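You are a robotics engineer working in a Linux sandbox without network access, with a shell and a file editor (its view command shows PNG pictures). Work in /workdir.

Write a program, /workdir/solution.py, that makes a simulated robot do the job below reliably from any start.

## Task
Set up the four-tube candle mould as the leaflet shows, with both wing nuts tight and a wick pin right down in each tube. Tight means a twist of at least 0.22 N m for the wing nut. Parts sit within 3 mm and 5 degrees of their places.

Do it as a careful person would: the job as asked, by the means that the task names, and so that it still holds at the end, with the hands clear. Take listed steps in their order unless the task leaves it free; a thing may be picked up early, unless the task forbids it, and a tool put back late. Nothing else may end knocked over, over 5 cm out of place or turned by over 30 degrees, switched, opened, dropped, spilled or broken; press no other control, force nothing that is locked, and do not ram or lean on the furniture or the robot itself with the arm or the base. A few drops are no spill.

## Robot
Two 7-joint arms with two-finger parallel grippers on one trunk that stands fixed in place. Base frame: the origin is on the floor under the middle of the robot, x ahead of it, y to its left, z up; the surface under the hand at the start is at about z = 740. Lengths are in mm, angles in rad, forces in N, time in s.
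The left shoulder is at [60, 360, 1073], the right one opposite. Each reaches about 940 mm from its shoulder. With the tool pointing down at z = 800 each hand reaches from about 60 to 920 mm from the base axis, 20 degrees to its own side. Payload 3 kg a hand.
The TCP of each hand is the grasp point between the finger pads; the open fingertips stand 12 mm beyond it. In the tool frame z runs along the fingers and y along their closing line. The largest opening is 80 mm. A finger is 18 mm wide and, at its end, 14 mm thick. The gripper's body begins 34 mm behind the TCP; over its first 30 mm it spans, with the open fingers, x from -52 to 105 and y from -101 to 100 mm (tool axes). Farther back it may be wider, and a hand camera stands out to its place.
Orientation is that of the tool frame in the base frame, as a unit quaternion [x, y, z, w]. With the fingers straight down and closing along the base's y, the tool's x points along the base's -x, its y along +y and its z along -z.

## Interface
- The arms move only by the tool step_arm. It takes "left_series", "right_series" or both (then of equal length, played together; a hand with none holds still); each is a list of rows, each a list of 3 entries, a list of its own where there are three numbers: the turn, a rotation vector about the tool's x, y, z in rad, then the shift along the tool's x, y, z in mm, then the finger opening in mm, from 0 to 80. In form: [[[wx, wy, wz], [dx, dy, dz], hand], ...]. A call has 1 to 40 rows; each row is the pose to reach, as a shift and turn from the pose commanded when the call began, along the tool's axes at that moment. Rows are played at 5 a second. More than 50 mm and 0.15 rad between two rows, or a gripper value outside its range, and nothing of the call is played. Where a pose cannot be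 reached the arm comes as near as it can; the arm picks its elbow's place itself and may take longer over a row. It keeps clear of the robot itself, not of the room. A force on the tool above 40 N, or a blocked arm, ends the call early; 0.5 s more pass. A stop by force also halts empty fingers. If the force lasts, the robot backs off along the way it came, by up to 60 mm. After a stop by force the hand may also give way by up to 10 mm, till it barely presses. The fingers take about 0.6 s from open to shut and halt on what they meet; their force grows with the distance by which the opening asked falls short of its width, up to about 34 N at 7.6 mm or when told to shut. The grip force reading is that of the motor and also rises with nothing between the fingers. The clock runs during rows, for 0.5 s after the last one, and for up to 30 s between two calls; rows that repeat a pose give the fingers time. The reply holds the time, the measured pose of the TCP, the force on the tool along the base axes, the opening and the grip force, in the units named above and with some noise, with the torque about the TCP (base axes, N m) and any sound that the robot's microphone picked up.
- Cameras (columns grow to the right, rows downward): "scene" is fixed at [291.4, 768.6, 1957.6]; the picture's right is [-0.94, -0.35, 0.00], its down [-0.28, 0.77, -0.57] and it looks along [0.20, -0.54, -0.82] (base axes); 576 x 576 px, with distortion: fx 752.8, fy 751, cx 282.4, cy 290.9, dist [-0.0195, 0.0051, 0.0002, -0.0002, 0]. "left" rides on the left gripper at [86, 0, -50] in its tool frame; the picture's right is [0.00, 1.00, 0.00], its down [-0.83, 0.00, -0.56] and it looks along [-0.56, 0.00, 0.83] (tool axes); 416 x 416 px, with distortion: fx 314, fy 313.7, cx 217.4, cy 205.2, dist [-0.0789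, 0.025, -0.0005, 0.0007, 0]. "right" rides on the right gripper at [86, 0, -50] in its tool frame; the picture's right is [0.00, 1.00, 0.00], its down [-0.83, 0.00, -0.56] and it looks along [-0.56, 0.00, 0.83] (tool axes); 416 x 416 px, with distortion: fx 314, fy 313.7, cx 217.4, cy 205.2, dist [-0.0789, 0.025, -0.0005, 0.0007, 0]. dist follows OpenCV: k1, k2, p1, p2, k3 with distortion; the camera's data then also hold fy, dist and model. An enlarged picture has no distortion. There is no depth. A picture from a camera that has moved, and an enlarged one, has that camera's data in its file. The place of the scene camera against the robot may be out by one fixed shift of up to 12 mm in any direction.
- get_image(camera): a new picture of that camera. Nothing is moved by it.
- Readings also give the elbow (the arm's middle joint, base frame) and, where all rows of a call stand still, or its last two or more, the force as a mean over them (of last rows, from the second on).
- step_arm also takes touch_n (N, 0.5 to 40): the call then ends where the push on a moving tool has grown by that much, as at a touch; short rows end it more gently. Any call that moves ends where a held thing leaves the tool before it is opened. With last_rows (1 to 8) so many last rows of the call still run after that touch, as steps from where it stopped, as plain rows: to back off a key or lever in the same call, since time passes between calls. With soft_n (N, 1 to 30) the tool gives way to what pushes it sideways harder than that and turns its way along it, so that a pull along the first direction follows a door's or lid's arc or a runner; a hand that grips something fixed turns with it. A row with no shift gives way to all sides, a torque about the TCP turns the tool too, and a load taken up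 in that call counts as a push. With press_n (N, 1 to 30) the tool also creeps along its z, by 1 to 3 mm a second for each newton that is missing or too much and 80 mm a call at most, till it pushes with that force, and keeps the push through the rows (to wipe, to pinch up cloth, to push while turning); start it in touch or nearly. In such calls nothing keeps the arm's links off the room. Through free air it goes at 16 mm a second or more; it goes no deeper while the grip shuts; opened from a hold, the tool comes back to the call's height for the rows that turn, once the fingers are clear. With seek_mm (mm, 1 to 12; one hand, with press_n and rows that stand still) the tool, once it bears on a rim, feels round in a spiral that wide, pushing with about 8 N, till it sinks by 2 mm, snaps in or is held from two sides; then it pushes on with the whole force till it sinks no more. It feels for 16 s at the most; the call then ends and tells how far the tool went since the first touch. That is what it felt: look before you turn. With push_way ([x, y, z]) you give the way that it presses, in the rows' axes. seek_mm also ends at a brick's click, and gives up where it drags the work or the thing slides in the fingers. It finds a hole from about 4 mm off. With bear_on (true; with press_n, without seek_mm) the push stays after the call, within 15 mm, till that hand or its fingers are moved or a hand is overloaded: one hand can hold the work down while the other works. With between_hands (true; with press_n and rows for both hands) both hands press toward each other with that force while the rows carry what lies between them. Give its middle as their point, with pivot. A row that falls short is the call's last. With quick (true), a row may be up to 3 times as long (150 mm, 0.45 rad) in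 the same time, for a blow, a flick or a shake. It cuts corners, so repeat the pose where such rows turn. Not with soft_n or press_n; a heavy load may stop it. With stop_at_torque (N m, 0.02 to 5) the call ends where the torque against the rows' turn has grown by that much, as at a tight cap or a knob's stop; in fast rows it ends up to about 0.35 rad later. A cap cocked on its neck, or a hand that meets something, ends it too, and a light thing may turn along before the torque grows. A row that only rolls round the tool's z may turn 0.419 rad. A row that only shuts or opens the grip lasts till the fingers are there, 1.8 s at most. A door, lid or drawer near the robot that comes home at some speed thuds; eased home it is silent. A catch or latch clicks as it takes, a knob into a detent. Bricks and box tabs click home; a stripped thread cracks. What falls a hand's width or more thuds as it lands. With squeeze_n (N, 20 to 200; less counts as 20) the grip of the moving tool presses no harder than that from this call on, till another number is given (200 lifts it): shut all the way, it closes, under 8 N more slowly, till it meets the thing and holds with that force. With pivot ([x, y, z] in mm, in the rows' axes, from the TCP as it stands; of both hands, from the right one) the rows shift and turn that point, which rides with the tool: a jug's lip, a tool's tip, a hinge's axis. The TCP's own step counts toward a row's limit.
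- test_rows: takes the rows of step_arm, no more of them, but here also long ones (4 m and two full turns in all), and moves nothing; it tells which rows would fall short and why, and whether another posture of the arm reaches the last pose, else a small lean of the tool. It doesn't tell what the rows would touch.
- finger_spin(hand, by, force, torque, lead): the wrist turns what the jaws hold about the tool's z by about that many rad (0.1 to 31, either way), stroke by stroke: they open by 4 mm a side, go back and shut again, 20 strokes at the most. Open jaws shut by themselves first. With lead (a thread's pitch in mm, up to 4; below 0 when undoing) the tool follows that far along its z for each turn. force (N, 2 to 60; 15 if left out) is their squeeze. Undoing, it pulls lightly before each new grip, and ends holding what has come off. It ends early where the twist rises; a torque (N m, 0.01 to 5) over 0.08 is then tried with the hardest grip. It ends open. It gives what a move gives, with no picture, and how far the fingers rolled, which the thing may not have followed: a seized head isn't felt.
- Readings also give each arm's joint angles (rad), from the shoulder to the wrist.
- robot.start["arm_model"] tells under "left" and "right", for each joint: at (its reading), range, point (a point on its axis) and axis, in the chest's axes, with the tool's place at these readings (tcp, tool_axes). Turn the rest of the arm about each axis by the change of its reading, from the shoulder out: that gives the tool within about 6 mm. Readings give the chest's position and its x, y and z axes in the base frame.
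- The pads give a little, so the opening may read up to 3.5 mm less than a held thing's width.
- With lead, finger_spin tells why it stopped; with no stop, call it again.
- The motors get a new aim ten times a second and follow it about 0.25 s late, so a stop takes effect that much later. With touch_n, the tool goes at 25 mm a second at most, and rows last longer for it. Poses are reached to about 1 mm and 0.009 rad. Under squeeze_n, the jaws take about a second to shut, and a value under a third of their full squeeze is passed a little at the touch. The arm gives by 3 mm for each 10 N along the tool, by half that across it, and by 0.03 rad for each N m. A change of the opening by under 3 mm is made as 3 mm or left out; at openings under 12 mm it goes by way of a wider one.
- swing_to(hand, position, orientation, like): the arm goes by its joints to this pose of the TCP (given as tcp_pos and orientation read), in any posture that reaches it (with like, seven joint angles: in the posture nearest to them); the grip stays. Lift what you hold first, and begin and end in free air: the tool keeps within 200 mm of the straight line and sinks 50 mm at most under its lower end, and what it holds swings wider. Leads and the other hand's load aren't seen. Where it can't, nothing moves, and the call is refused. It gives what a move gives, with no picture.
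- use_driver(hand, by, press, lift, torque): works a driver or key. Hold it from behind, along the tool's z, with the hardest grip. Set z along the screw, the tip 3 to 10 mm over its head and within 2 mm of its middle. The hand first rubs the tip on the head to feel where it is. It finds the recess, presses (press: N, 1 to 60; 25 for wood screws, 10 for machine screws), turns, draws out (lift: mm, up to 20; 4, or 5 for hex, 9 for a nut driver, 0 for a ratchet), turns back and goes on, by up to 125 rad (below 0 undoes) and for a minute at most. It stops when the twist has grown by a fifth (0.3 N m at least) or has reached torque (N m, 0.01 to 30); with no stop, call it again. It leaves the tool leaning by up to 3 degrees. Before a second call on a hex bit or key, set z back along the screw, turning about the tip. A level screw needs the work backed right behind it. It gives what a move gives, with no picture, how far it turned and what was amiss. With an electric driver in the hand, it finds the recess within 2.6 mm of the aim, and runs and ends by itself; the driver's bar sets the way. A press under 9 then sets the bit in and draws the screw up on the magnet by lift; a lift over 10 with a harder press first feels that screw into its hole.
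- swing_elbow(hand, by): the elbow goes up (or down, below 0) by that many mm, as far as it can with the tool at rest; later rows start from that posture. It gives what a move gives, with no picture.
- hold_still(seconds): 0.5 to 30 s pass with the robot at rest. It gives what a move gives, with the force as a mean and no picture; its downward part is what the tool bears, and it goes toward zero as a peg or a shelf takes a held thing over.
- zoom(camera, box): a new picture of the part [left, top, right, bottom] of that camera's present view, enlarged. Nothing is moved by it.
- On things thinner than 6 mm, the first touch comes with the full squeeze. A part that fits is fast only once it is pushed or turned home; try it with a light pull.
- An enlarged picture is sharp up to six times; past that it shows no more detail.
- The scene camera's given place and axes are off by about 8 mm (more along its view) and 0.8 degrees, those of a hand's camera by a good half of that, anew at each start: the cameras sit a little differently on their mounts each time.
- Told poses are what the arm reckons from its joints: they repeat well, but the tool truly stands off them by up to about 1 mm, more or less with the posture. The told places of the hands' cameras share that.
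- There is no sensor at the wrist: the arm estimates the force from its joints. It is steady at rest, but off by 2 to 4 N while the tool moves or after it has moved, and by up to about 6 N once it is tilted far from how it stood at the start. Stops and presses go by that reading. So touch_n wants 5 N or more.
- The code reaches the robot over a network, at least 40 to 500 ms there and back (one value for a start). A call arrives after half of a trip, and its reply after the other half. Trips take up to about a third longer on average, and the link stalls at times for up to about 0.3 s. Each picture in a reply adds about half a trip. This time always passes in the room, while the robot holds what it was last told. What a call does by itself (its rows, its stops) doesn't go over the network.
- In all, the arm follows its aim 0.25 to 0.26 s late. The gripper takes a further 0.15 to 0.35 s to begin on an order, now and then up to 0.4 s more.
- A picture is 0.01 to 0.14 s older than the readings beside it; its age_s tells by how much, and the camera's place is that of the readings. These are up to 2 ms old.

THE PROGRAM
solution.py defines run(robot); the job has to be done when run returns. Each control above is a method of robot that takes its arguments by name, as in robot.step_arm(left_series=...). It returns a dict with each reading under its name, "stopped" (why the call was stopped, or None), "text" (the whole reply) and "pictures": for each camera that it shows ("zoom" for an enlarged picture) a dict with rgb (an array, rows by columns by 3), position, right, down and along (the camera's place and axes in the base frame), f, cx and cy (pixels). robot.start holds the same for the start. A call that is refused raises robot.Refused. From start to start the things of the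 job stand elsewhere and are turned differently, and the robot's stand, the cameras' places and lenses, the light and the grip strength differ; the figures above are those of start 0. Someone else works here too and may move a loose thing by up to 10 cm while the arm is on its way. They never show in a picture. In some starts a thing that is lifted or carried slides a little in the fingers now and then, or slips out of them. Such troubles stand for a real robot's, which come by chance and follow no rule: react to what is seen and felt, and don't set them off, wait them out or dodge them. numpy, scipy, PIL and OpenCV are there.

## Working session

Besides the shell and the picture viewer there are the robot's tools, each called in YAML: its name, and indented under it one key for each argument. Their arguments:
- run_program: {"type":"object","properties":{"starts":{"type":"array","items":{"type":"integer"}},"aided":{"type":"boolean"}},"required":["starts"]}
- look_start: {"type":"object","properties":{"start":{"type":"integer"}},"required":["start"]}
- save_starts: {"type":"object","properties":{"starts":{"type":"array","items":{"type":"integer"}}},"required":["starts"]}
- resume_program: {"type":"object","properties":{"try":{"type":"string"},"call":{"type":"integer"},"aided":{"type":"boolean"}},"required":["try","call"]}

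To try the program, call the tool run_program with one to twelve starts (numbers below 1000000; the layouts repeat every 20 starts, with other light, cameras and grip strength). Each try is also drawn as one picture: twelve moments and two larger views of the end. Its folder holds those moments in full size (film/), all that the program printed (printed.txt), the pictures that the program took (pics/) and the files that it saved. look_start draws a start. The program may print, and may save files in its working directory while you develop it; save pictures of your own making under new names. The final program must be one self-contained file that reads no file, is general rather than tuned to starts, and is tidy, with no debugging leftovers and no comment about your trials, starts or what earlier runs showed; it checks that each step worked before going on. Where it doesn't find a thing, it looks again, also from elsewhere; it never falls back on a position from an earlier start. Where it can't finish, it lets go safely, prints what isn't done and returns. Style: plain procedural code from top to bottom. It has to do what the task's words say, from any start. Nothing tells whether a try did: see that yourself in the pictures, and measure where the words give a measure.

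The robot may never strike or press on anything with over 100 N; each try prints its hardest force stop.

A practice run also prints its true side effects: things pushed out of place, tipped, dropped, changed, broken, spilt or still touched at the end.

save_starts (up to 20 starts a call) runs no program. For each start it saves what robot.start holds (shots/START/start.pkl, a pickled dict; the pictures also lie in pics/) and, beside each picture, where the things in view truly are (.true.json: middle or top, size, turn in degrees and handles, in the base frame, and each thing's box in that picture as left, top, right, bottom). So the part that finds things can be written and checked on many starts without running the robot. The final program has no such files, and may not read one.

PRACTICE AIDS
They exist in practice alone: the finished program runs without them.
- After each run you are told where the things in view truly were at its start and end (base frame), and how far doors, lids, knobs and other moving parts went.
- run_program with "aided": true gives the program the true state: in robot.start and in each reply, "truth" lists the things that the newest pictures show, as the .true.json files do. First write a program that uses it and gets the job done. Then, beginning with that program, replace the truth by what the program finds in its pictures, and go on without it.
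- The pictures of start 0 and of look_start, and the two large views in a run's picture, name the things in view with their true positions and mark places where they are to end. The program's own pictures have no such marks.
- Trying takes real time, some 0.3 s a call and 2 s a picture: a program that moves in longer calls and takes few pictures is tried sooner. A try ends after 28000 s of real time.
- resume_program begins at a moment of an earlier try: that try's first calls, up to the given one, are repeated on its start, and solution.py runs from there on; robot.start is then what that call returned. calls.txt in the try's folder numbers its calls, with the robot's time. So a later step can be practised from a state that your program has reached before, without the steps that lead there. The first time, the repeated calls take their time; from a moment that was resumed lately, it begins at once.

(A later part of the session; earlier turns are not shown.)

```bash
cd /workdir; cat src/10_core.py src/50_plan.py
```

```text
"""Set up the four-tube candle mould: tip formers, tubes, trough, spacers, wing nuts and wick pins, in that order.

The hands' cameras find each thing by matching the edges and colours of its shape. For each seat in the mould a hand
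and a grip are chosen that keep clear of everything else; a fallen part is stood up first. Each part is lined up by
sight, lowered by touch and looked at again in its seat, and a step that has failed is taken up anew.

Lengths are in mm and angles in degrees, but for joint angles; poses are 4 x 4 matrices in the base frame.
"""
from itertools import product

import cv2
import numpy as np
from scipy.optimize import least_squares
from scipy.spatial.transform import Rotation

HANDS = ("left", "right")
OTHER = {"left": "right", "right": "left"}
SIDE = {"left": 1.0, "right": -1.0}
UP = np.array([0.0, 0.0, 1.0])
TABLE = 740.0
TRAY = TABLE + 4.0

ARM = {hand: {"grip": 80.0, "mount": np.zeros(6), "held": None} for hand in HANDS}
WORLD = {}
THINGS = []
FAILED_POSES = []
HAND_SKINS = {}


class Trouble(Exception):
    """A step did not work out."""


# ---------------------------------------------------------------- geometry

def turn(axis, degrees):
    return Rotation.from_rotvec(np.radians(degrees) * np.asarray(axis, float)).as_matrix()


def rot_z(degrees):
    return turn(UP, degrees)


def pose(position, rotation=np.eye(3)):
    matrix = np.eye(4)
    matrix[:3, :3], matrix[:3, 3] = rotation, position
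    return matrix


def apply(matrix, points):
    return np.asarray(points, float) @ matrix[:3, :3].T + matrix[:3, 3]


def shifted(matrix, offset):
    return pose(matrix[:3, 3] + offset, matrix[:3, :3])


def unit(vectors):
    return vectors / (np.linalg.norm(vectors, axis=-1, keepdims=True) + 1e-12)


def heading(vector):
    return np.degrees(np.arctan2(vector[1], vector[0]))


def wrap(degrees, period=360.0):
    return (degrees + period / 2) % period - period / 2


def alike(first, second, millimetres, degrees):
    """Whether two poses differ by less than a distance and an angle."""
    cosine = (np.trace(first[:3, :3].T @ second[:3, :3]) - 1) / 2
    return np.linalg.norm(first[:3, 3] - second[:3, 3]) < millimetres and cosine > np.cos(np.radians(degrees))


def tool_down(yaw, pitch=0.0):
    """Fingers down; a positive pitch lifts the camera and points the fingers to its side."""
    return rot_z(yaw) @ np.diag([-1.0, 1.0, -1.0]) @ turn([0, 1, 0], pitch)


def middle_yaw(hand, matrix):
    """The yaw at which the wrist is in the middle of its roll, at the place of a tool pose."""
    return heading(matrix[:3, 3] - [60, 360 * SIDE[hand], 0]) - 45 * SIDE[hand]


def tool_yaw(hand, matrix):
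    """The yaw of a tool pose, counted within the span that the wrist can roll through."""
    middle = middle_yaw(hand, matrix)
    return middle + wrap(heading(matrix[:3, 1]) - 90 - middle)


# ---------------------------------------------------------------- arms

def forward(hand, angles):
    """The tool's pose, and each joint's axis and a point on it, at these joint angles."""
    model = WORLD["arm_model"][hand]
    turns = Rotation.from_rotvec(unit(np.array(model["axis"])) * (angles - model["at"])[:, None]).as_matrix()
    chain, axes, points = pose(WORLD["chest"]), [], []
    for axis, point, rotation in zip(model["axis"], model["point"], turns):
        axes.append(chain[:3, :3] @ axis)
        points.append(apply(chain, point))
        chain = chain @ pose(point - rotation @ point, rotation)
    return chain @ pose(model["tcp"], np.array(model["tool_axes"]).T), np.array(axes), np.array(points)


def posture(hand, target, near=None, swivel=0.0):
    """Joint angles for a tool pose, clear of the joint limits; None if there are none.

    The elbow is on top, unless the search sets out from angles near by, or swivel lets it wander sideways.
    """
    low, high = (np.array(WORLD["arm_model"][hand]["range"]) + [0.04, -0.04]).T
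    low[3] = 0.6 if near is None else min(0.6, near[3])
    azimuth = middle_yaw(hand, target) + 45 * SIDE[hand]
    roll = SIDE[hand] * (tool_yaw(hand, target) - azimuth)
    elbow_on_top = np.array([-SIDE[hand] * np.radians(azimuth), 0.3, 0, 2.0, 0, 0.8, np.radians(roll)])
    angles = elbow_on_top if near is None else near
    ease, misses = np.array([1, 1, swivel, 1, 1, 1, 1]), [np.inf] * 4
    while len(misses) < 5 or misses[-1] < 0.8 * misses[-5]:
        tool, axes, points = forward(hand, angles)
        error = np.r_[(target[:3, 3] - tool[:3, 3]) / 300,
                      Rotation.from_matrix(target[:3, :3] @ tool[:3, :3].T).as_rotvec()]
        misses.append(np.linalg.norm(error))
        if misses[-1] < 0.003:
            return angles
        free, motions = ease, np.c_[np.cross(axes, tool[:3, 3] - points) / 300, axes].T
        for _ in range(2):
            jacobian = motions * free
            step = free * (jacobian.T @ np.linalg.solve(jacobian @ jacobian.T + 0.002 * np.eye(6), error))
            free = free * ~((angles <= low) & (step < 0) | (angles >= high) & (step > 0))
        angles = np.clip(angles + step * 0.5 / max(0.5, np.abs(step).max()), low, high)
    return None


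def any_posture(hand, target, near=None):
    angles = posture(hand, target, near)
    return posture(hand, target, near, 0.4) if angles is None else angles


def hand_boxes(opening):
    """Boxes in the tool frame that hold the hand: four for the fingers, then the rest."""
    inner = opening / 2
    spans = [((-9, inner, -9), (9, inner + 14, 12)), ((-9, -inner - 14, -9), (9, -inner, 12)),
             ((-11, inner, -36), (11, inner + 27, -9)), ((-11, -inner - 27, -36), (11, -inner, -9)),
             ((-22, -103, -102), (22, 103, -34)), ((-53, -19, -80), (-20, 19, -38)),
             ((74, -17, -78), (110, 17, -38)), ((20, -12, -90), (80, 12, -55))]
    return np.array(spans, float)


def note(reply):
    """Keep the readings of a reply."""
    for hand in HANDS:
        rotation = Rotation.from_quat(reply[hand + "_orientation"]).as_matrix()
        ARM[hand].update(pose=pose(reply[hand + "_tcp_pos"], rotation),
                         opening=reply[hand + "_opening"],
                         force=np.array(reply[hand + "_wrist_force"]),
                         moment=np.array(reply[hand + "_moment"]),
                         angles=np.array(reply[hand + "_joint angles"]))
        if ARM[hand]["held"]:
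            ARM[hand]["held"]["place"] = ARM[hand]["pose"] @ ARM[hand]["hold"]
    return reply


def path(hand, start, end, stride=35.0):
    """Tool poses along a straight line, rolling the way round that the wrist allows."""
    yaws = tool_yaw(hand, start), tool_yaw(hand, end)
    first, last = rot_z(-yaws[0]) @ start[:3, :3], rot_z(-yaws[1]) @ end[:3, :3]
    lean = Rotation.from_matrix(last @ first.T).as_rotvec()
    shift = end[:3, 3] - start[:3, 3]
    roll = wrap(yaws[1] - yaws[0]) if alike(start, end, np.inf, 70) else yaws[1] - yaws[0]
    count = int(max(np.linalg.norm(shift) / stride, (np.radians(abs(roll)) + np.linalg.norm(lean)) / 0.13)) + 1
    return [pose(start[:3, 3] + share * shift,
                 rot_z(yaws[0] + share * roll) @ Rotation.from_rotvec(share * lean).as_matrix() @ first)
            for share in np.arange(1, count + 1) / count]


def play(robot, paths, **options):
    """Play a list of tool poses for one hand or both, and return why it stopped, if it did."""
    length = max(len(poses) for poses in paths.values())
    bases = {hand: ARM[hand]["pose"] for hand in paths}
    done = 0
    while done < length:
        series, count = {}, min(40, length - done)
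        for hand, poses in paths.items():
            steps = [np.linalg.inv(bases[hand]) @ poses[min(k, len(poses) - 1)] for k in range(done, done + count)]
            turns = [Rotation.from_matrix(step[:3, :3]).as_rotvec() for step in steps]
            series[hand] = [[w.tolist(), step[:3, 3].tolist(), float(ARM[hand]["grip"])]
                            for w, step in zip(turns, steps)]
            count = min([count] + [k + 1 for k, w in enumerate(turns) if np.linalg.norm(w) > 2.9])
        reply = note(robot.step_arm(**{hand + "_series": rows[:count] for hand, rows in series.items()}, **options))
        if reply["stopped"]:
            return reply["stopped"]
        done += count
        bases = {hand: poses[min(done, len(poses)) - 1] for hand, poses in paths.items()}
    return None


def move(robot, hand, *targets, stride=35.0, rest=1, **options):
    """Go through the given tool poses in straight lines."""
    poses, start = [], ARM[hand]["pose"]
    for target in targets:
        poses += path(hand, start, target, stride)
        start = target
    return play(robot, {hand: poses + poses[-1:] * rest}, **options)


def fingers(robot, hand, opening):
    ARM[hand]["grip"] = opening
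    play(robot, {hand: [ARM[hand]["pose"]]})


def is_at(hand, target, millimetres):
    return alike(ARM[hand]["pose"], target, millimetres, 3)


# ---------------------------------------------------------------- cameras

def view_of(hand, picture):
    """A picture together with the place of its camera, as told."""
    left, _, right = np.linalg.svd(np.array([picture["right"], picture["down"], picture["along"]]).T)
    return {"hand": hand, "rgb": np.asarray(picture["rgb"]), "told": pose(picture["position"], left @ right),
            "focal": np.array([picture["f"], picture.get("fy", picture["f"])]),
            "centre": np.array([picture["cx"], picture["cy"]]) - 0.5,
            "dist": np.array(picture.get("dist", np.zeros(5)), float),
            "tool": ARM[hand]["pose"], "opening": ARM[hand]["opening"]}


def mounted(view, mount):
    """The view with its camera's true place: mount is a shift in mm and a turn in 1/300 rad."""
    return dict(view, camera=view["told"] @ pose(mount[:3], Rotation.from_rotvec(mount[3:] / 300).as_matrix()))


def project(view, points):
    local = (np.asarray(points, float) - view["camera"][:3, 3]) @ view["camera"][:3, :3]
    depth = np.maximum(local[..., 2], 1e-3)
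    x, y = np.clip(local[..., 0] / depth, -1.5, 1.5), np.clip(local[..., 1] / depth, -1.5, 1.5)
    k1, k2, p1, p2, k3 = view["dist"]
    r2 = x * x + y * y
    scale = 1 + r2 * (k1 + r2 * (k2 + r2 * k3))
    bent = np.stack([x * scale + 2 * p1 * x * y + p2 * (r2 + 2 * x * x),
                     y * scale + p1 * (r2 + 2 * y * y) + 2 * p2 * x * y], -1)
    return view["centre"] + view["focal"] * bent


def rays(view, pixels):
    flat = (np.asarray(pixels, float).reshape(-1, 1, 2) - view["centre"]) / view["focal"]
    flat = cv2.undistortPoints(flat, np.eye(3), view["dist"]).reshape(-1, 2)
    return unit(np.c_[flat, np.ones(len(flat))] @ view["camera"][:3, :3].T)


def picture(robot, hand):
    return mounted(view_of(hand, robot.get_image(camera=hand)["pictures"][hand]), ARM[hand]["mount"])


def close_up(robot, hand, points, margin=12.0):
    """An enlarged picture that takes in these points, as far as the camera sees them."""
    lens = ARM[hand]["lens"]
    now = mounted(dict(lens, told=ARM[hand]["pose"] @ np.linalg.inv(lens["tool"]) @ lens["told"]), ARM[hand]["mount"])
    size = lens["rgb"].shape[0]
    pixels = np.clip(project(now, points).reshape(-1, 2), 0, size)
    half = np.clip(np.ptp(pixels, axis=0).max() / 2 + margin, size / 12, size / 2)
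    middle = np.clip((pixels.min(0) + pixels.max(0)) / 2, half, size - half)
    reply = robot.zoom(camera=hand, box=[int(round(v)) for v in np.r_[middle - half, middle + half]])
    return mounted(view_of(hand, reply["pictures"]["zoom"]), ARM[hand]["mount"])


def aim(point, distance, yaw, pitch):
    """The tool pose from which the hand's camera looks at a point."""
    rotation, eye, gaze = tool_down(yaw, pitch), np.array([86, 0, -50]), np.array([-0.5625, 0, 0.8268])
    return pose(np.asarray(point, float) - rotation @ (eye + distance * gaze), rotation)


def wake(robot):
    """Keep what the start tells about the arms and their cameras."""
    WORLD["arm_model"] = robot.start["arm_model"]
    WORLD["chest"] = np.array(robot.start["chest position"])
    note(robot.start)
    for hand in HANDS:
        ARM[hand]["lens"] = view_of(hand, robot.start["pictures"][hand])


# ---------------------------------------------------------------- keeping clear

CORNER, CELL, CELLS = np.array([0.0, -900.0]), 2.0, (650, 900)
# Sideways and upward gaps to look for, and what it costs to do without each.
GAPS = ((2.5, 0.5, np.inf), (4.5, 1.0, 6.0), (6.0, 1.5, 2.5), (8.5, 2.0, 1.2), (12.0, 3.0, 0.6))
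ASIDE = np.array([650.0, 0.0, 1000.0])
RUN_IN = 90.0
# About how far the hand moves for a radian of each joint.
LEVERS = np.array([300, 400, 300, 400, 150, 200, 110])
PARK = {hand: pose([330, 350 * SIDE[hand], 1330], tool_down(0)) for hand in HANDS}


def box_skin(low, high, spacing):
    grid = np.stack(np.meshgrid(*(np.linspace(a, b, int((b - a) / spacing) + 2) for a, b in zip(low, high))), -1)
    grid = grid.reshape(-1, 3)
    return grid[(np.isclose(grid, low) | np.isclose(grid, high)).any(1)]


def hand_skin(opening):
    """Points on the hand and on the arm's last link, in the tool frame, the fingertips first."""
    if opening not in HAND_SKINS:
        skins = [box_skin(low, high, 3.5 if k < 4 else 6.0) for k, (low, high) in enumerate(hand_boxes(opening))]
        skins += [box_skin((-32, -92, -158), (32, 92, -102), 8.0)]
        skins += [ring(46 if z > -160 else 58, z, 6.0)[0] for z in range(-102, -300, -7)]
        HAND_SKINS[opening] = np.concatenate(skins)
    return HAND_SKINS[opening]


def arm_skin(hand, angles):
    """Points round the wrist and the forearm."""
    _, axes, joints = forward(hand, angles)
    ball = unit(box_skin((-1, -1, -1), (1, 1, 1), 0.3))
    middles = [(joints[5] + side * axes[5], 70) for side in (-45, 0, 45)]
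    middles += [(joints[5] + share * (joints[3] - joints[5]), 110) for share in (0.25, 0.5, 0.75, 1.0)]
    return np.concatenate([middle + radius * ball for middle, radius in middles])


def cells_of(points):
    row, column = (np.clip((points[:, k] - CORNER[k]) / CELL + 0.5, 0, CELLS[k] - 1).astype(int) for k in (0, 1))
    return row * CELLS[1] + column


def relief(points, sideways, upward):
    """The heights under which nothing may come that is to keep these gaps to the points."""
    heights = np.zeros(CELLS, np.float32)
    np.maximum.at(heights.ravel(), cells_of(points), (points[:, 2] + upward).astype(np.float32))
    span = np.arange(-int(sideways / CELL), int(sideways / CELL) + 1) * CELL
    return cv2.dilate(heights, (np.hypot(span, span[:, None]) <= sideways + 0.4).astype(np.uint8))


def clear_of(heights, points):
    return (points[:, 2] > heights.take(cells_of(points))).all()


def clutter(*spared):
    """Points on all things but the spared ones."""
    return np.concatenate([apply(thing["place"], SHAPES[thing["kind"]][part]) for part in ("skin", "edges")
                           for thing in THINGS if not any(thing is each for each in spared)])


def surroundings(*spared):
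    points = clutter(*spared)
    return {"points": points[points[:, 2] > TRAY + 1],
< truncated lines 344-396 >
...]) + 0.8, TRAY + 3)
    run_in = (RUN_IN if slanted else headroom) * way_out(tool, slanted)
    if (points[:, 2] < floor).any() or not in_room(points + slanted * run_in):
        return np.inf
    cost += gap_cost(tool, slanted, opening, around)
    limits = np.array(WORLD["arm_model"][hand]["range"])
    for swivel, price in ((0.0, 0.0), (0.4, 3.0)):
        angles = posture(hand, tool, None, swivel) if cost + price < bound else None
        raised = None if angles is None else posture(hand, shifted(tool, run_in), angles, swivel)
        spare = np.zeros(7) if raised is None else np.abs(np.array([angles, raised])[..., None] - limits).min((0, 2))
        if spare[6] > 0.1:
            break
    else:
        return np.inf
    arm = arm_skin(hand, angles)
    if spare[3] < 0.09 or not (clear_of(around["reliefs"][-1], arm) and in_room(arm) and arm[:, 2].min() > TRAY + 25):
        return np.inf
    price += 2 * max(1.1 - angles[3], 0) + 8 * max(0.3 - abs(angles[5]), 0) + 3 * abs(angles[2] * np.sin(angles[1]))
    return cost + price + 3 * np.maximum(0.45 - spare, 0).sum() + 0.15 * abs(angles[6])


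def postures_along(stops, stride):
    """Sets of joint angles that lead from the first stop through the others, the hand moving a stride at each."""
    return [angles for first, last in zip(stops, stops[1:])
            for angles in np.linspace(first, last, int(np.abs(last - first) @ LEVERS / stride) + 2)[1:]]


def way_is_free(hand, stops, heights, skin):
    """Whether the arm, and points in the tool frame, stay above a relief on a swing through sets of joint angles."""
    outmost = np.concatenate([arm_skin(hand, ARM[hand]["angles"]), apply(ARM[hand]["pose"], skin)])[:, 1].min()
    leeway = [0, max(side_wall() + 8 - outmost, 0), 0]
    for k, angles in enumerate(stops[:1] + postures_along(stops, 12)):
        points = np.concatenate([apply(forward(hand, angles)[0], skin)] + ([] if k % 3 else [arm_skin(hand, angles)]))
        if not (clear_of(heights, points) and in_room(points + leeway) and points[:, 2].min() > TRAY + 20):
            return False
    return True


def detour(angles, elbow):
    """Postures with the upper arm upright, where a shoulder that has wound round turns back without moving the hand."""
    windings = (np.clip(angles[2], -2.7, 2.7), 0) if abs(angles[2]) > 0.6 else (0,)
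    return [np.array([-wound, 0, wound, elbow, 0, np.pi - elbow, 0]) for wound in windings]


def route(hand, target):
    """Sets of joint angles by which to swing, as low as is safe, to over a pose; None if there is no way."""
    start, held = ARM[hand]["pose"], ARM[hand]["held"]
    skin = np.concatenate([hand_skin(60)] + ([apply(np.linalg.inv(start), skin_of(held))] if held else []))
    for (gap, headroom), elbow in product(((25, 45), (12, 45), (10, 2)), (None, 2.15, 2.05)):
        heights, ends = relief(clutter(held), gap, gap), [ARM[hand]["angles"], None]
        for level in np.arange(min(start[2, 3], target[2, 3]), 1200, min(gap, 20)):
            tools = [shifted(tool, max(level - tool[2, 3], 0) * UP) for tool in (start, target)]
            raised = [any_posture(hand, tool, near) if near is None or off_shelf(apply(tool, skin) + headroom * UP)
                      else None for tool, near in zip(tools, ends)]
            ends = [lower if angles is None else angles for angles, lower in zip(raised, ends)]
            if ends[1] is None:
                return None
            stops = [ends[0], *(detour(ends[0], elbow) if elbow else []), ends[1]]
            if way_is_free(hand, stops, heights, skin):
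                return stops
    return None


def go(robot, hand, *targets, stride=30.0):
    """Go through tool poses in free air, and make sure of getting there."""
    stopped = move(robot, hand, *targets, stride=stride, rest=2)
    if not stopped and not is_at(hand, targets[-1], 6):
        stopped = move(robot, hand, targets[-1], stride=stride, rest=2)
    if stopped or not is_at(hand, targets[-1], 6):
        raise Trouble("the %s hand did not get through (%s)" % (hand, stopped or "out of reach"))


def swing(robot, hand, angles):
    """Go to a posture by the joints; if the robot will not, lead the tool along the same way."""
    tool = forward(hand, angles)[0]
    try:
        reply = note(robot.swing_to(hand=hand, position=tool[:3, 3].tolist(), like=angles.tolist(),
                                    orientation=Rotation.from_matrix(tool[:3, :3]).as_quat().tolist()))
        if reply["stopped"]:
            raise Trouble("the %s arm did not get through (%s)" % (hand, reply["stopped"]))
    except robot.Refused:
        go(robot, hand, *(forward(hand, each)[0] for each in postures_along([ARM[hand]["angles"], angles], 80)))


def travel(robot, hand, target, opening=None):
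    """With the other hand out of the way, take one up, over all things and down to a pose, setting its fingers."""
    if target is not PARK[hand]:
        park(robot, OTHER[hand])
    for _ in range(5):
        stops = route(hand, target)
        if not stops or is_at(hand, forward(hand, stops[0])[0], 8):
            break
        go(robot, hand, forward(hand, stops[0])[0])
        stops = None
    if not stops:
        raise Trouble("no free way for the %s hand" % hand)
    if opening not in (None, ARM[hand]["grip"]):
        fingers(robot, hand, opening)
    for angles in postures_along(stops, 600):
        swing(robot, hand, angles)
    go(robot, hand, target)


def park(robot, hand):
    if not is_at(hand, PARK[hand], 20):
        travel(robot, hand, PARK[hand])


# ---------------------------------------------------------------- choosing grips

# Each part's holds: its width between the fingers, the height of the point to hold it by, the tool's yaw against it,
# how far the tool may stay beside and behind that point, and how far it may lean against the part's axis.
HOLDS = {"former": [(29.3, 23, 90, (0,), (9.5,), 12), (40.0, 14, 90, (0,), (6.5, 8.5), 180)],
         "tube": [(34.0, 98, 90, (0,), (0.0, 5.0), 180)],
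         "trough": [(56.0, 14, 0, (0, -15, 15, -30, 30), (0.0, 4.0), 180)],
         "spacer": [(18.0, 10, 90, (0, -3, 3, -5.5, 5.5), (4.0, 6.5), 180)],
         "nut": [(41.2, 16, 90, (0, -3.5, 3.5, -5.5, 5.5), (1.0, 5.0, 7.5), 180)],
         "pin": [(13.0, 23, 90, (0, -3.5, 3.5, -5.5, 5.5), (6.5, 8.0), 180)]}
# How much wider than a part the fingers may come down, and what each costs.
OPENINGS = ((14, 0.0), (8, 1.0), (5, 3.0))
TURNED = ("former", "tube", "spacer")
ACROSS_WINGS = np.array([[0.84, 0, -0.54], [0.84, 0, 0.54]])
PITCHES = (0, 6, -6, 12, -12, 21, -21, 32)
PITCHES_LYING = (-45, -48, -52, -58, -66, -76, -90, 66, 69, 73, 80, 90, 100)


def upright(thing):
    return thing["place"][2, 2] > 0.95


def roll_of(thing):
    """By how much a lying thing has to be turned about its own axis for its x axis to be level."""
    return np.degrees(np.arctan(-thing["place"][2, 0] / (thing["place"][2, 1] + 1e-9)))


def down_to_wing(tool):
    """A grip on a fallen nut's tips moved so that the fingers' lowest edge is at the wing that rests on the floor."""
    side = 1 if tool[2, 0] < 0 else -1
    edge = apply(tool, [2 * side, 0, 0])
    edge[2] = max(floor_at(edge) + 0.9, tool[2, 3] - 9)
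    return shifted(tool, edge - apply(tool, [9 * side, 0, 12]))


def grips(thing):
    """The ways to hold a thing as it now rests: a small cost, the tool's pose, and the width between the pads."""
    kind, place, found = thing["kind"], thing["place"], []
    pitches, spin = PITCHES, 0.0
    if place[2, 2] < -0.7:
        pitches = [wrap(180 + pitch) for pitch in PITCHES + (-32, 45)]
    elif not upright(thing):
        pitches, spin = PITCHES_LYING, roll_of(thing)
    for width, height, yaw, asides, gaps, lean in HOLDS[kind]:
        centres = [place @ pose([0, 0, height], tool_down(yaw + spin + angle, pitch))
                   for pitch in pitches if abs(pitch) <= lean
                   for angle in range(0, 360, 15 if kind in TURNED and not spin else 180)]
        if kind == "nut" and spin:
            return [(0.0, down_to_wing(centre), width) for centre in centres if abs(spin) < 23]
        found += [(0.4 * k + 0.15 * min(abs(aside), 6), centre @ pose([aside, 0, -gap]), width)
                  for centre in centres for aside in asides for k, gap in enumerate(gaps)]
    return found


def pinches(thing):
    """Other ways to hold a low thing, good enough to shift it: wherever two of its sides face each other."""
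    points = apply(thing["place"], np.concatenate([SHAPES[thing["kind"]][part] for part in ("skin", "edges")]))
    middle, found = skin_of(thing).mean(0), []
    levels = np.arange(floor_at(middle) + 1.5, points[:, 2].max() - 2.5, 2.0)
    if len(levels) >= 20:
        levels = levels[-8::3] if thing["kind"] == "trough" else []
    axes = np.r_[np.eye(3), ACROSS_WINGS] if thing["kind"] == "nut" else np.eye(3)
    yaws = [heading(axis) + 90 for axis in axes @ thing["place"][:3, :3].T if abs(axis[2]) < 0.4]
    if thing["kind"] in TURNED:
        axis = thing["place"][:3, 2]
        yaws = range(0, 180, 15) if abs(axis[2]) > 0.9 else (heading(axis), heading(axis) + 90)
    for yaw, pitch in product(yaws, (0, 12, -12, 24, -24)):
        rotation = tool_down(yaw, pitch)
        x, y, z = ((points - middle) @ rotation).T
        for aside, level in product(np.arange(x.min() - 4, x.max() + 4, 3.0), levels):
            reach = (level - middle[2] + 9 * abs(rotation[2, 0]) - aside * rotation[2, 0]) / rotation[2, 2]
            between, swept = ((np.abs(x - aside) < 9 + margin) & (z < reach + margin) for margin in (-2.0, 1.5))
            if between.sum() < 8 or np.ptp(y[swept]) > np.ptp(y[between]) + 0.6:
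                continue
            low, high = y[between].min(), y[between].max()
            pads = [np.c_[x, z][between & touching] for touching in (y < low + 0.5, y > high - 0.5)]
            skew = np.linalg.norm(pads[0][:, None] - pads[1], axis=-1).min() / (high - low + 4)
            if skew < 0.3 and 2.5 < high - low < 60:
                tool = pose(middle + rotation @ [aside, (low + high) / 2, reach - 12], rotation)
                depth = reach - max(pad[:, 1].min() for pad in pads)
                off_knob = thing["kind"] == "pin" and abs(high - low - 13) > 2
                cost = 1 + 8 * skew + np.hypot(aside, (low + high) / 2) / 25 + 12 / depth + 4 * off_knob
                found += [(cost, tool @ pose([0, 0, 0], rot_z(flip)), round(high - low)) for flip in (0, 180)]
    return sorted(found, key=lambda entry: entry[0])


def spun(place, step):
    return [place @ pose([0, 0, 0], rot_z(angle)) for angle in range(0, 360, step)]


def choose(thing, holds, goals, bound, serves):
    """The hand, the grip and the goal, of a list of (cost, place), with which a thing is best moved; None if none do.

    serves tells whether a hand with a grip, given in the thing's frame, can do what has to follow.
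    """
    if not goals:
        return None
    around, best, placings = surroundings(thing), None, {}
    slants = (False,) if thing["kind"] == "pin" and upright(thing) else (False, True)
    rooms = [RUN_IN + 80 * (thing["kind"] == "pin" and place[2, 2] > 0.8) for place in (thing["place"], goals[0][1])]
    for hand in sorted(HANDS, key=lambda hand: -SIDE[hand] * thing["place"][1, 3]):
        crossing = max(-SIDE[hand] * thing["place"][1, 3], 0) / 40
        for extra, tool, width in holds:
            grip = np.linalg.inv(thing["place"]) @ tool
            ends = np.array([goal for _, goal in goals]) @ grip
            keys = [(hand, width, end.tobytes()) for end in np.round(ends, 2) + 0.0]
            for slanted, (spare, tight) in product(slants, OPENINGS):
                least = min(price + placings.get(key, 0.0) for (price, _), key in zip(goals, keys))
                opening, cost = max(round(width) + spare, 12), crossing + extra + tight
                cost += pose_cost(hand, tool, slanted, opening, around, bound - cost - least, rooms[0])
                for (price, goal), end, key in zip(goals, ends, keys):
                    if key not in placings and cost + price + lean_of(end) / 20 < bound:
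                        placings[key] = pose_cost(hand, end, False, round(width) + 8, around, bound - price, rooms[1])
                    if cost + price + placings.get(key, np.inf) < bound and not serves(hand, grip):
                        placings.update(dict.fromkeys(keys, np.inf))
                    if cost + price + placings.get(key, np.inf) < bound:
                        bound = cost + price + placings[key]
                        best = {"cost": bound, "thing": thing, "hand": hand, "tool": tool, "width": width,
                                "opening": opening, "slanted": slanted, "goal": goal, "end": end}
    return best


def table_area(*parts):
    """The cells that are sure to be on the table, being between things that stand on it."""
    feet = np.concatenate([skin_of(each) for each in (*parts, *things("left tray", "right tray", "frame", "leaflet"))])
    rows, columns = np.unravel_index(cells_of(feet[feet[:, 2] < TABLE + 20]), CELLS)
    return cv2.fillConvexPoly(np.zeros(CELLS, np.uint8), cv2.convexHull(np.c_[columns, rows].astype(np.int32)), 1) > 0


def free_spots(thing):
    """The points on the table or in a tray with most room round them; the more, the oftener a thing has been moved."""
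    heights = relief(clutter(thing), 0, 0)
    near, tall = (CELL * cv2.distanceTransform(free.astype(np.uint8), cv2.DIST_L2, 5)
                  for free in ((heights < TRAY + 2) & table_area(), heights < TABLE + 55))
    points = CORNER + CELL * np.stack(np.indices(CELLS), -1)
    radius, _, height = SHAPES[thing["kind"]]["box"][1]
    worth = np.minimum(near, 20 + radius + height) + 0.3 * np.minimum(tall, 130)
    worth -= np.linalg.norm(points - thing["place"][:2, 3], axis=-1) / 15
    worth[near < 10 + min(radius, 50)], spots = -np.inf, []
    while len(spots) < 3 + 2 * thing.get("moves", 0) and np.isfinite(worth.max()):
        spot = points[np.unravel_index(worth.argmax(), CELLS)]
        worth[np.linalg.norm(points - spot, axis=-1) < 70] = -np.inf
        spots.append(np.r_[spot, floor_at(np.r_[spot, TABLE])])
    return spots


def resting_goals(thing, attitudes):
    """Free places at which to put a part down in any of these (cost, rotation), at any yaw, with their costs."""
    goals, heights = [], relief(clutter(thing), 9, 0)
    attitudes = [(cost, rot_z(yaw) @ rotation) for cost, rotation in attitudes for yaw in range(0, 360, 30)]
    for rank, spot in enumerate(free_spots(thing)):
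        for cost, rotation in attitudes:
            points = SHAPES[thing["kind"]]["edges"] @ rotation.T
            goal = pose(spot - [*(points.min(0) + points.max(0))[:2] / 2, points[:, 2].min()], rotation)
            if clear_of(heights, (points + goal[:3, 3]) * [1, 1, 0] + (spot[2] + 1) * UP):
                goals.append((cost + 0.3 * rank, goal))
    return goals
```

```bash
cd /workdir; sed -n 55,125p src/50_plan.py; grep -n "" runs/031_start131/log.txt | tail -60 | cut -c1-230
```

```text
def clutter(*spared):
    """Points on all things but the spared ones."""
    return np.concatenate([apply(thing["place"], SHAPES[thing["kind"]][part]) for part in ("skin", "edges")
                           for thing in THINGS if not any(thing is each for each in spared)])


def surroundings(*spared):
    points = clutter(*spared)
    return {"points": points[points[:, 2] > TRAY + 1],
            "reliefs": [relief(points, sideways, upward) for sideways, upward, _ in GAPS]}


def side_wall():
    return min([-530] + [tray["place"][1, 3] - 255 for tray in things("right tray")])


def off_shelf(points):
    """Whether points stay off the shelf over the table's back, and the brackets at its ends."""
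    x, y, z = points.T
    return ((x < 680) | (z < np.where(np.abs(y) < 450, 1372, 1330))).all()


def in_room(points):
    return (points[:, 1] > side_wall()).all() and (points[:, 0] < 1000).all() and off_shelf(points)


def floor_at(point):
    for tray in things("left tray", "right tray"):
        if (np.abs(apply(np.linalg.inv(tray["place"]), point)[:2]) < SHAPES[tray["kind"]]["box"][1, :2]).all():
            return TRAY
    return TABLE


def lean_of(tool):
    return np.degrees(np.arccos(np.clip(-tool[2, 2], -1, 1)))


def gap_cost(tool, slanted, opening, around):
    """What it costs that the hand passes close to things, coming from straight above or along its fingers."""
    if slanted:
        if (opening, "reliefs") not in HAND_SKINS:
            HAND_SKINS[opening, "reliefs"] = [relief(hand_skin(opening) + ASIDE, *gaps[:2]) for gaps in GAPS]
        reliefs, points = HAND_SKINS[opening, "reliefs"], apply(np.linalg.inv(tool), around["points"]) + ASIDE
    else:
        reliefs, points = around["reliefs"], apply(tool, hand_skin(opening))
    close = points[points[:, 2] <= reliefs[-1].take(cells_of(points))]
    return sum(price for heights, (_, _, price) in zip(reliefs, GAPS) if not clear_of(heights, close))


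def way_out(tool, slanted):
    return -tool[:3, 2] if slanted else UP


def pose_cost(hand, tool, slanted, opening, around, bound, headroom=RUN_IN):
    """How awkward it is to come to a tool pose; infinite if that cannot be, or costs over the bound."""
    cost = lean_of(tool) / 20 + 8 * abs(tool[2, 1]) + slanted
    cost += sum(2.0 for other, failed in FAILED_POSES if other == hand and alike(tool, failed, 20, 25))
    cost += max(200 - np.linalg.norm((tool - PARK[OTHER[hand]])[:2, 3]), 0) / 10
    if cost >= bound or abs(tool_yaw(hand, tool) - middle_yaw(hand, tool)) > 157:
        return np.inf
    points = apply(tool, hand_skin(opening))
    floor = np.where(hand_skin(opening)[:, 2] > -9, floor_at(tool[:3, 3]) + 0.8, TRAY + 3)
    run_in = (RUN_IN if slanted else headroom) * way_out(tool, slanted)
    if (points[:, 2] < floor).any() or not in_room(points + slanted * run_in):
        return np.inf
    cost += gap_cost(tool, slanted, opening, around)
    limits = np.array(WORLD["arm_model"][hand]["range"])
    for swivel, price in ((0.0, 0.0), (0.4, 3.0)):
        angles = posture(hand, tool, None, swivel) if cost + price < bound else None
163:[166 351] NO ROUTE left [676.13 396.91 882.  ]
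164:[166 351] PRINT Setback: no free way for the left hand
165:[167 355] hold_still r {'seconds': 1.5} pos [ 329.8 -349.6 1330.4] F [-1.3  1.6 -0.2] M [-0.11 -0.21  0.09] open 80.0 | 
166:[167 355] TAKE tube left cost 2.3 lean 21 yaw -15  open 48 [676.13 396.91 838.  ] to seat
167:[167 355] NO ROUTE left [676.13 396.91 884.43]
168:[167 355] PRINT Setback: no free way for the left hand
169:[168 359] hold_still r {'seconds': 1.5} pos [ 329.8 -349.6 1330.4] F [-1.4  1.7 -0.2] M [-0.11 -0.22  0.08] open 80.0 | 
170:[168 359] TAKE tube left cost 2.4 lean 0 yaw 90  open 48 [676.13 396.91 838.  ] to seat
171:[168 359] NO ROUTE left [676.13 396.91 882.  ]
172:[168 359] PRINT Setback: no free way for the left hand
173:[169 362] hold_still r {'seconds': 1.5} pos [ 329.8 -349.6 1330.4] F [-1.4  1.5 -0.2] M [-0.1  -0.22  0.08] open 80.0 | 
174:[169 362] TAKE tube left cost 2.5 lean 0 yaw -90  open 48 [676.13 396.91 838.  ] to seat
175:[169 362] NO ROUTE left [676.13 396.91 882.  ]
176:[169 362] PRINT Setback: no free way for the left hand
177:[170 366] hold_still r {'seconds': 1.5} pos [ 329.8 -349.6 1330.4] F [-1.3  1.6 -0.4] M [-0.1  -0.22  0.09] open 80.0 | 
178:[170 366] TAKE tube left cost 2.6 lean 0 yaw -120  open 48 [676.13 396.91 838.  ] to seat
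179:[170 366] NO ROUTE left [676.13 396.91 882.  ]
180:[170 366] PRINT Setback: no free way for the left hand
181:[171 371] hold_still r {'seconds': 1.5} pos [ 329.8 -349.6 1330.4] F [-1.5  1.7 -0.3] M [-0.11 -0.24  0.08] open 80.0 | 
182:[171 371] TAKE tube left cost 3.2 lean 6 yaw -150  open 48 [676.13 396.91 838.  ] to seat
183:[171 371] NO ROUTE left [676.13 396.91 882.88]
184:[171 371] PRINT Setback: no free way for the left hand
185:[172 375] hold_still r {'seconds': 1.5} pos [ 329.8 -349.6 1330.4] F [-1.2  1.6 -0.2] M [-0.1  -0.21  0.09] open 80.0 | 
186:[172 375] TAKE tube left cost 3.4 lean 32 yaw 45  open 48 [676.13 396.91 838.  ] to seat
187:[172 375] NO ROUTE left [676.13 396.91 884.95]
188:[172 375] PRINT Setback: no free way for the left hand
189:[173 379] hold_still r {'seconds': 1.5} pos [ 329.8 -349.6 1330.4] F [-1.4  1.6 -0.2] M [-0.11 -0.22  0.09] open 80.0 | 
190:[173 379] TAKE tube left cost 3.4 lean 32 yaw -45  open 48 [676.13 396.91 838.  ] to seat
191:[173 379] NO ROUTE left [676.13 396.91 884.95]
192:[173 379] PRINT Setback: no free way for the left hand
193:[174 383] hold_still r {'seconds': 1.5} pos [ 329.8 -349.6 1330.4] F [-1.3  1.6 -0.4] M [-0.1  -0.22  0.09] open 80.0 | 
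194:[174 383] TAKE tube left cost 4.4 lean 21 yaw 105  open 48 [676.13 396.91 838.  ] to seat
195:[174 383] NO ROUTE left [676.13 396.91 884.43]
196:[174 383] PRINT Setback: no free way for the left hand
197:[175 387] hold_still r {'seconds': 1.5} pos [ 329.8 -349.6 1330.4] F [-1.4  1.6 -0.2] M [-0.09 -0.23  0.09] open 80.0 | 
198:[175 387] TAKE tube left cost 4.5 lean 21 yaw -105  open 48 [676.13 396.91 838.  ] to seat
199:[175 387] NO ROUTE left [676.13 396.91 884.43]
200:[175 387] PRINT Setback: no free way for the left hand
201:[176 392] hold_still r {'seconds': 1.5} pos [ 329.8 -349.6 1330.4] F [-1.4  1.6 -0.3] M [-0.09 -0.24  0.08] open 80.0 | 
202:[176 392] TAKE tube left cost 4.6 lean 0 yaw -180  open 48 [676.13 396.91 838.  ] to seat
203:[176 392] NO ROUTE left [676.13 396.91 882.  ]
204:[176 392] PRINT Setback: no free way for the left hand
205:[177 398] hold_still r {'seconds': 1.5} pos [ 329.8 -349.6 1330.4] F [-1.3  1.7 -0.3] M [-0.11 -0.22  0.09] open 80.0 | 
206:[177 398] TAKE tube left cost 4.7 lean 21 yaw 45  open 48 [674.86 395.64 842.67] to seat
207:[177 398] NO ROUTE left [674.86 395.64 884.43]
208:[177 398] PRINT Setback: no free way for the left hand
209:[178 403] hold_still r {'seconds': 1.5} pos [ 329.8 -349.6 1330.4] F [-1.4  1.6 -0.1] M [-0.09 -0.24  0.08] open 80.0 | 
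210:[178 403] TAKE tube left cost 4.9 lean 21 yaw -45  open 48 [674.86 398.18 842.67] to seat
211:[178 403] NO ROUTE left [674.86 398.18 884.43]
212:[178 403] PRINT Setback: no free way for the left hand
213:[179 408] hold_still r {'seconds': 1.5} pos [ 329.8 -349.6 1330.4] F [-1.3  1.7 -0.2] M [-0.1  -0.22  0.08] open 80.0 | 
214:[179 408] TAKE tube left cost 5.5 lean 32 yaw -135  open 48 [676.13 396.91 838.  ] to seat
215:[179 408] NO ROUTE left [676.13 396.91 884.95]
216:[179 408] PRINT Setback: no free way for the left hand
217:[179 408] PRINT Stopped: too many setbacks with the tube
218:[179 408] NO ROUTE left [ 330.  350. 1330.]
219:[179 408] PRINT The left hand stays where it is: no free way for the left hand
220:[179 408] PRINT Not done: tube at -26 mm, tube at +26 mm, trough at +0 mm, spacer at -125 mm, spacer at +125 mm, nut at -125 mm, nut at +125 mm, pin at -78 mm, pin at -26 mm, pin at +26 mm, pin at +78 mm
221:[179 408] CHECKPOINT end
222:[179 408] REAL 761 s, cpu 199 s
```

```bash
cd /workdir; cat src/60_look.py src/90_run.py
```

```text
# ---------------------------------------------------------------- looking round

MIDDLES = {"left": (520, 340), "right": (520, -280)}
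# What there is to find, how many, and on which hand's side it is sought first.
STOCK = {"leaflet": (1, None), "frame": (1, None), "left tray": (1, "left"), "right tray": (1, "right"),
         "tube": (4, "left"), "former": (4, "left"), "block": (1, "right"), "trough": (1, "right"),
         "pin": (4, "right"), "spacer": (2, "right"), "nut": (2, "right")}


def lacking(kind):
    return STOCK[kind][0] - len(things(kind))


def forget(thing):
    WORLD["last seen"] = middle_of(thing)[:2]
    THINGS[:] = [other for other in THINGS if other is not thing]


def survey(robot):
    """Picture the table from several sides, learn how the cameras sit, and find the things."""
    views = {hand: [] for hand in HANDS}
    for hand in HANDS:
        go(robot, hand, pose([*MIDDLES[hand], 1060], tool_down(0)))
    for x, distance, yaw, pitch in ((520, 430, 0, 32), (720, 480, 0, 5), (520, 430, -90, 20), (540, 430, -170, 25),
                                    (520, 430, 60, 15)):
        targets = {hand: aim([x, MIDDLES[hand][1], TRAY], distance, yaw * SIDE[hand], pitch) for hand in HANDS}
        paths = {hand: path(hand, ARM[hand]["pose"], targets[hand]) for hand in HANDS}
        stopped = play(robot, {hand: poses + poses[-1:] * 2 for hand, poses in paths.items()})
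        if stopped:
            raise Trouble("the hands were stopped while looking round (%s)" % stopped)
        for hand in HANDS:
            views[hand].append(picture(robot, hand))
    for hand in HANDS:
        go(robot, hand, aim([560, 40, TRAY], 470, -20 * SIDE[hand], 15))
        views[hand].append(picture(robot, hand))
        go(robot, hand, PARK[hand])
        ARM[hand]["mount"] = calibrate(views[hand], MIDDLES[hand])
        views[hand] = [mounted(view, ARM[hand]["mount"]) for view in views[hand]]
    between = [views[hand][k] for hand in HANDS for k in (1, -1)]
    search(table_map(between, (760, 0), (150, 330)), "leaflet", 1)
    charts = {None: table_map(between, (560, 30), (200, 260)), "left": table_map(views["left"], (560, 330), (300, 240)),
              "right": table_map(views["right"], (600, -290), (340, 260))}
    for kind, (_, side) in STOCK.items():
        if lacking(kind):
            search(charts[side], kind, lacking(kind))


def stations(robot, point, distance, count):
    """Aim the nearer hand's camera at a point on the table from so many sides, giving the hand at each."""
    hand = "left" if point[1] > 0 else "right"
    for yaw, pitch in ((0, 28), (-70, 15), (-130, 24), (55, 15), (-20, 0), (20, 10), (-90, 30)):
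        target = aim([point[0], point[1], TRAY], distance, yaw * SIDE[hand], pitch)
        if count and route(hand, target):
            travel(robot, hand, target, None if ARM[hand]["held"] else 80)
            count -= 1
            yield hand


def count_as_standing(part):
    place = part["place"]
    part["place"] = pose([place[0, 3], place[1, 3], floor_at(place[:3, 3])], rot_z(heading(place[:3, 0])))
    part["slack"] = (4, 4, 0, 0, 0, 0 if part["kind"] in TURNED else 12)


def study(part, views):
    """Fit a part to close pictures; if it fits badly, try places near by and other ways in which it may rest."""
    first, best, small = part["place"], (-1, part["place"]), part["kind"] in ("former", "spacer", "nut")
    others = [pose([0, 0, 0], rot_z(yaw)) @ resting["place"]
              for resting in RESTS[part["kind"]] for yaw in resting["yaws"][::2] if small]
    others = [shifted(place, (middle_of(part) - middle_of(dict(part, place=place))) * [1, 1, 0]) for place in others]
    others += [shifted(first, gap * rot_z(heading(first[:3, 2]))[:, 1]) for gap in (6, -6, 12, -12, 18, -18)]
    for guess in [first] + others:
        if best[0] < 0.75:
            part["place"] = guess
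            if guess is not first:
                fit(part, views, (3, 3, 2, 0, 0, 14) if small else (2, 2, 1, 0, 0, 3))
            for slack in ((3, 3, 3, 5, 5, 12), (1, 1, 1, 2, 2, 5)):
                if support(part, views) > best[0] - 0.2:
                    fit(part, views, slack, part["place"])
            best = max(best, (support(part, views) * possible(part), part["place"]), key=lambda entry: entry[0])
    part["place"] = best[1]
    return best[0]


def look_closely(robot, part):
    """See exactly how a part rests, from two sides. Tell whether it is there, and forget it if it is not."""
    views = [close_up(robot, hand, skin_of(part), 20) for hand in stations(robot, middle_of(part), 330, 2)]
    if views and study(part, views) < 0.5:
        forget(part)
        return False
    part.update(slack=(2, 2, 2, 1.5, 1.5, 2), studied=True)
    if part["place"][2, 2] > 0.998 and depth_of(part) > -4:
        count_as_standing(part)
    return True


def lies_loose(thing):
    held = any(ARM[hand]["held"] is thing for hand in HANDS)
    return not (held or "seat" in thing or thing["kind"] in ("frame", "leaflet"))


def has_gone(thing, views):
    """Whether pictures that take in a thing's place show that it is not there."""
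    views = [view for view in views if in_sight(view, project(view, skin_of(thing))).mean() > 0.9]
    return sum(len(outline_in(view, thing)[0]) > 25 for view in views) > 1 and support(thing, views) < 0.25


def find_missing(robot):
    """Look for the things that are not known, first where one was last seen, then further and further from there."""
    near = WORLD.get("last seen", np.array([560.0, 0.0]))
    spots = [np.array([x, y]) for x in (450, 700) for y in (-330, -90, 150, 390)]
    for spot in [near] + sorted(spots, key=lambda spot: np.linalg.norm(spot - near)):
        if any(lacking(kind) for kind in STOCK):
            chart = table_map([picture(robot, hand) for hand in stations(robot, spot, 420, 4)], spot, (230, 230))
            THINGS[:] = [thing for thing in THINGS if not (lies_loose(thing) and has_gone(thing, chart["views"]))]
            for kind in STOCK:
                for thing in search(chart, kind, lacking(kind)) if lacking(kind) and chart["views"] else []:
                    if kind in HOLDS and not (kind == "pin" and upright(thing)):
                        look_closely(robot, thing)


def find_frame(robot):
    """Find the frame anew after it has been moved."""
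    old = things("frame")[0]
    forget(old)
    find_missing(robot)
    if lacking("frame"):
        THINGS.append(old)
    frame = things("frame")[0]
    if frame["place"][:3, 0] @ old["place"][:3, 0] < 0:
        frame["place"] = frame["place"] @ pose([0, 0, 0], rot_z(180))
    carry_parts(frame)


def check_tubes(robot):
    """Make sure that no tube has been knocked off its former, before the trough shuts them in."""
    frame = things("frame")[0]
    views = [picture(robot, hand) for hand in stations(robot, middle_of(frame), 420, 3)]
    fit(frame, views, (2, 2, 0.5, 0, 0, 1))
    if np.mean([support(former, views) for former in things("former")]) < 0.4:
        find_frame(robot)
        raise Trouble("the mould was not where it had been seen")
    gone = [tube for tube in things("tube") if has_gone(tube, views)]
    for tube in gone:
        forget(tube)
    if gone:
        find_missing(robot)
        raise Trouble("a tube is no longer in its seat")


# ---------------------------------------------------------------- the job

STEPS = ([(kind, SLOTS[k]) for kind in ("former", "tube") for k in (0, 3, 1, 2)] + [("trough", 0.0)]
         + [(kind, x) for kind in ("spacer", "nut") for x in STUDS] + [("pin", x) for x in SLOTS])


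def steps_left():
    return [(kind, x) for kind, x in STEPS if not any(kind != "nut" or part.get("tight") for part in seated(kind, x))]


def deliver(robot, plan):
    """Bring the held part where the plan wants it, or back where it was if that has failed three times."""
    hand, part = plan["hand"], plan["thing"]
    plan["tries"] = plan.get("tries", 0) + 1
    if plan["tries"] > 3 and (part["kind"] != "pin" or plan["origin"][2, 2] < 0.8):
        set_down(robot, hand, plan["origin"], plan["tool"])
    elif plan["seat"] is None and part["kind"] == "pin" and plan["goal"][2, 2] > 0.8:
        stand_in_tube(robot, hand, plan["goal"], plan["end"])
    elif plan["seat"] is None:
        set_down(robot, hand, plan["goal"], plan["end"])
    elif part["kind"] == "nut":
        start_nut(robot, hand, plan["seat"])
    else:
        put_in(robot, hand, plan["seat"])


def recover(robot, plan):
    """Find out what a failed move has left behind, and look for whatever is lost."""
    note(robot.hold_still(seconds=1.5))
    if plan:
        FAILED_POSES.extend((plan["hand"], plan[end]) for end in ("tool", "end"))
    if plan and has_slipped(plan["hand"]):
        hand, part = plan["hand"], plan["thing"]
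        let_go(robot, hand)
        close = plan["seat"] is not None and np.linalg.norm((part["place"] - mould() @ plan["seat"])[:2, 3]) < 15
        if not (close and sits_right(robot, hand, part, plan["seat"])):
            forget(part)
    find_missing(robot)


def fill_seat(robot, kind, x):
    """Do one step of the leaflet, in as many moves and tries as it takes, unless an earlier one has come undone."""
    plan, failed, patience = None, False, 20
    while patience > 0:
        try:
            if failed:
                recover(robot, plan)
            if not seated(kind, x):
                if not (plan and ARM[plan["hand"]]["held"]):
                    plan = None
                    if kind == "trough":
                        check_tubes(robot)
                    for part in things(kind):
                        if not (upright(part) or part.get("studied") or look_closely(robot, part)):
                            raise Trouble("the %s is not where it was thought to lie" % kind)
                    plan = next_move(kind, x)
                    if not plan:
                        make_room(robot, kind)
                    take(robot, plan)
                deliver(robot, plan)
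            if kind == "nut" and seated(kind, x):
                tighten(robot, seated(kind, x)[0])
            failed = False
        except (Trouble, robot.Refused) as trouble:
            print("Setback:", trouble)
            failed = True
        if steps_left()[:1] != [(kind, x)]:
            return
        patience -= 1 if plan else 5
    raise Trouble("too many setbacks with the %s" % kind)


def withdraw(robot, hand):
    """Lower anything still held till it rests, let go of it, and take the hand out of the way."""
    try:
        if ARM[hand]["held"]:
            drop = skin_of(ARM[hand]["held"])[:, 2].min() - TABLE
            move(robot, hand, shifted(ARM[hand]["pose"], -(drop + 3) * UP), stride=4.0, touch_n=6.0)
            let_go(robot, hand)
        park(robot, hand)
    except (Trouble, robot.Refused) as trouble:
        print("The %s hand stays where it is: %s" % (hand, trouble))


def run(robot):
    wake(robot)
    try:
        survey(robot)
        find_missing(robot)
        if lacking("frame"):
            raise Trouble("the mould's frame was not found")
        for _ in range(2 * len(STEPS)):
            if steps_left():
                fill_seat(robot, *steps_left()[0])
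    except (Trouble, robot.Refused) as trouble:
        print("Stopped:", trouble)
    for hand in HANDS:
        withdraw(robot, hand)
    left = ["%s at %+.0f mm" % step for step in steps_left()]
    print("Not done: " + ", ".join(left) if left else "The mould is set up.")
```

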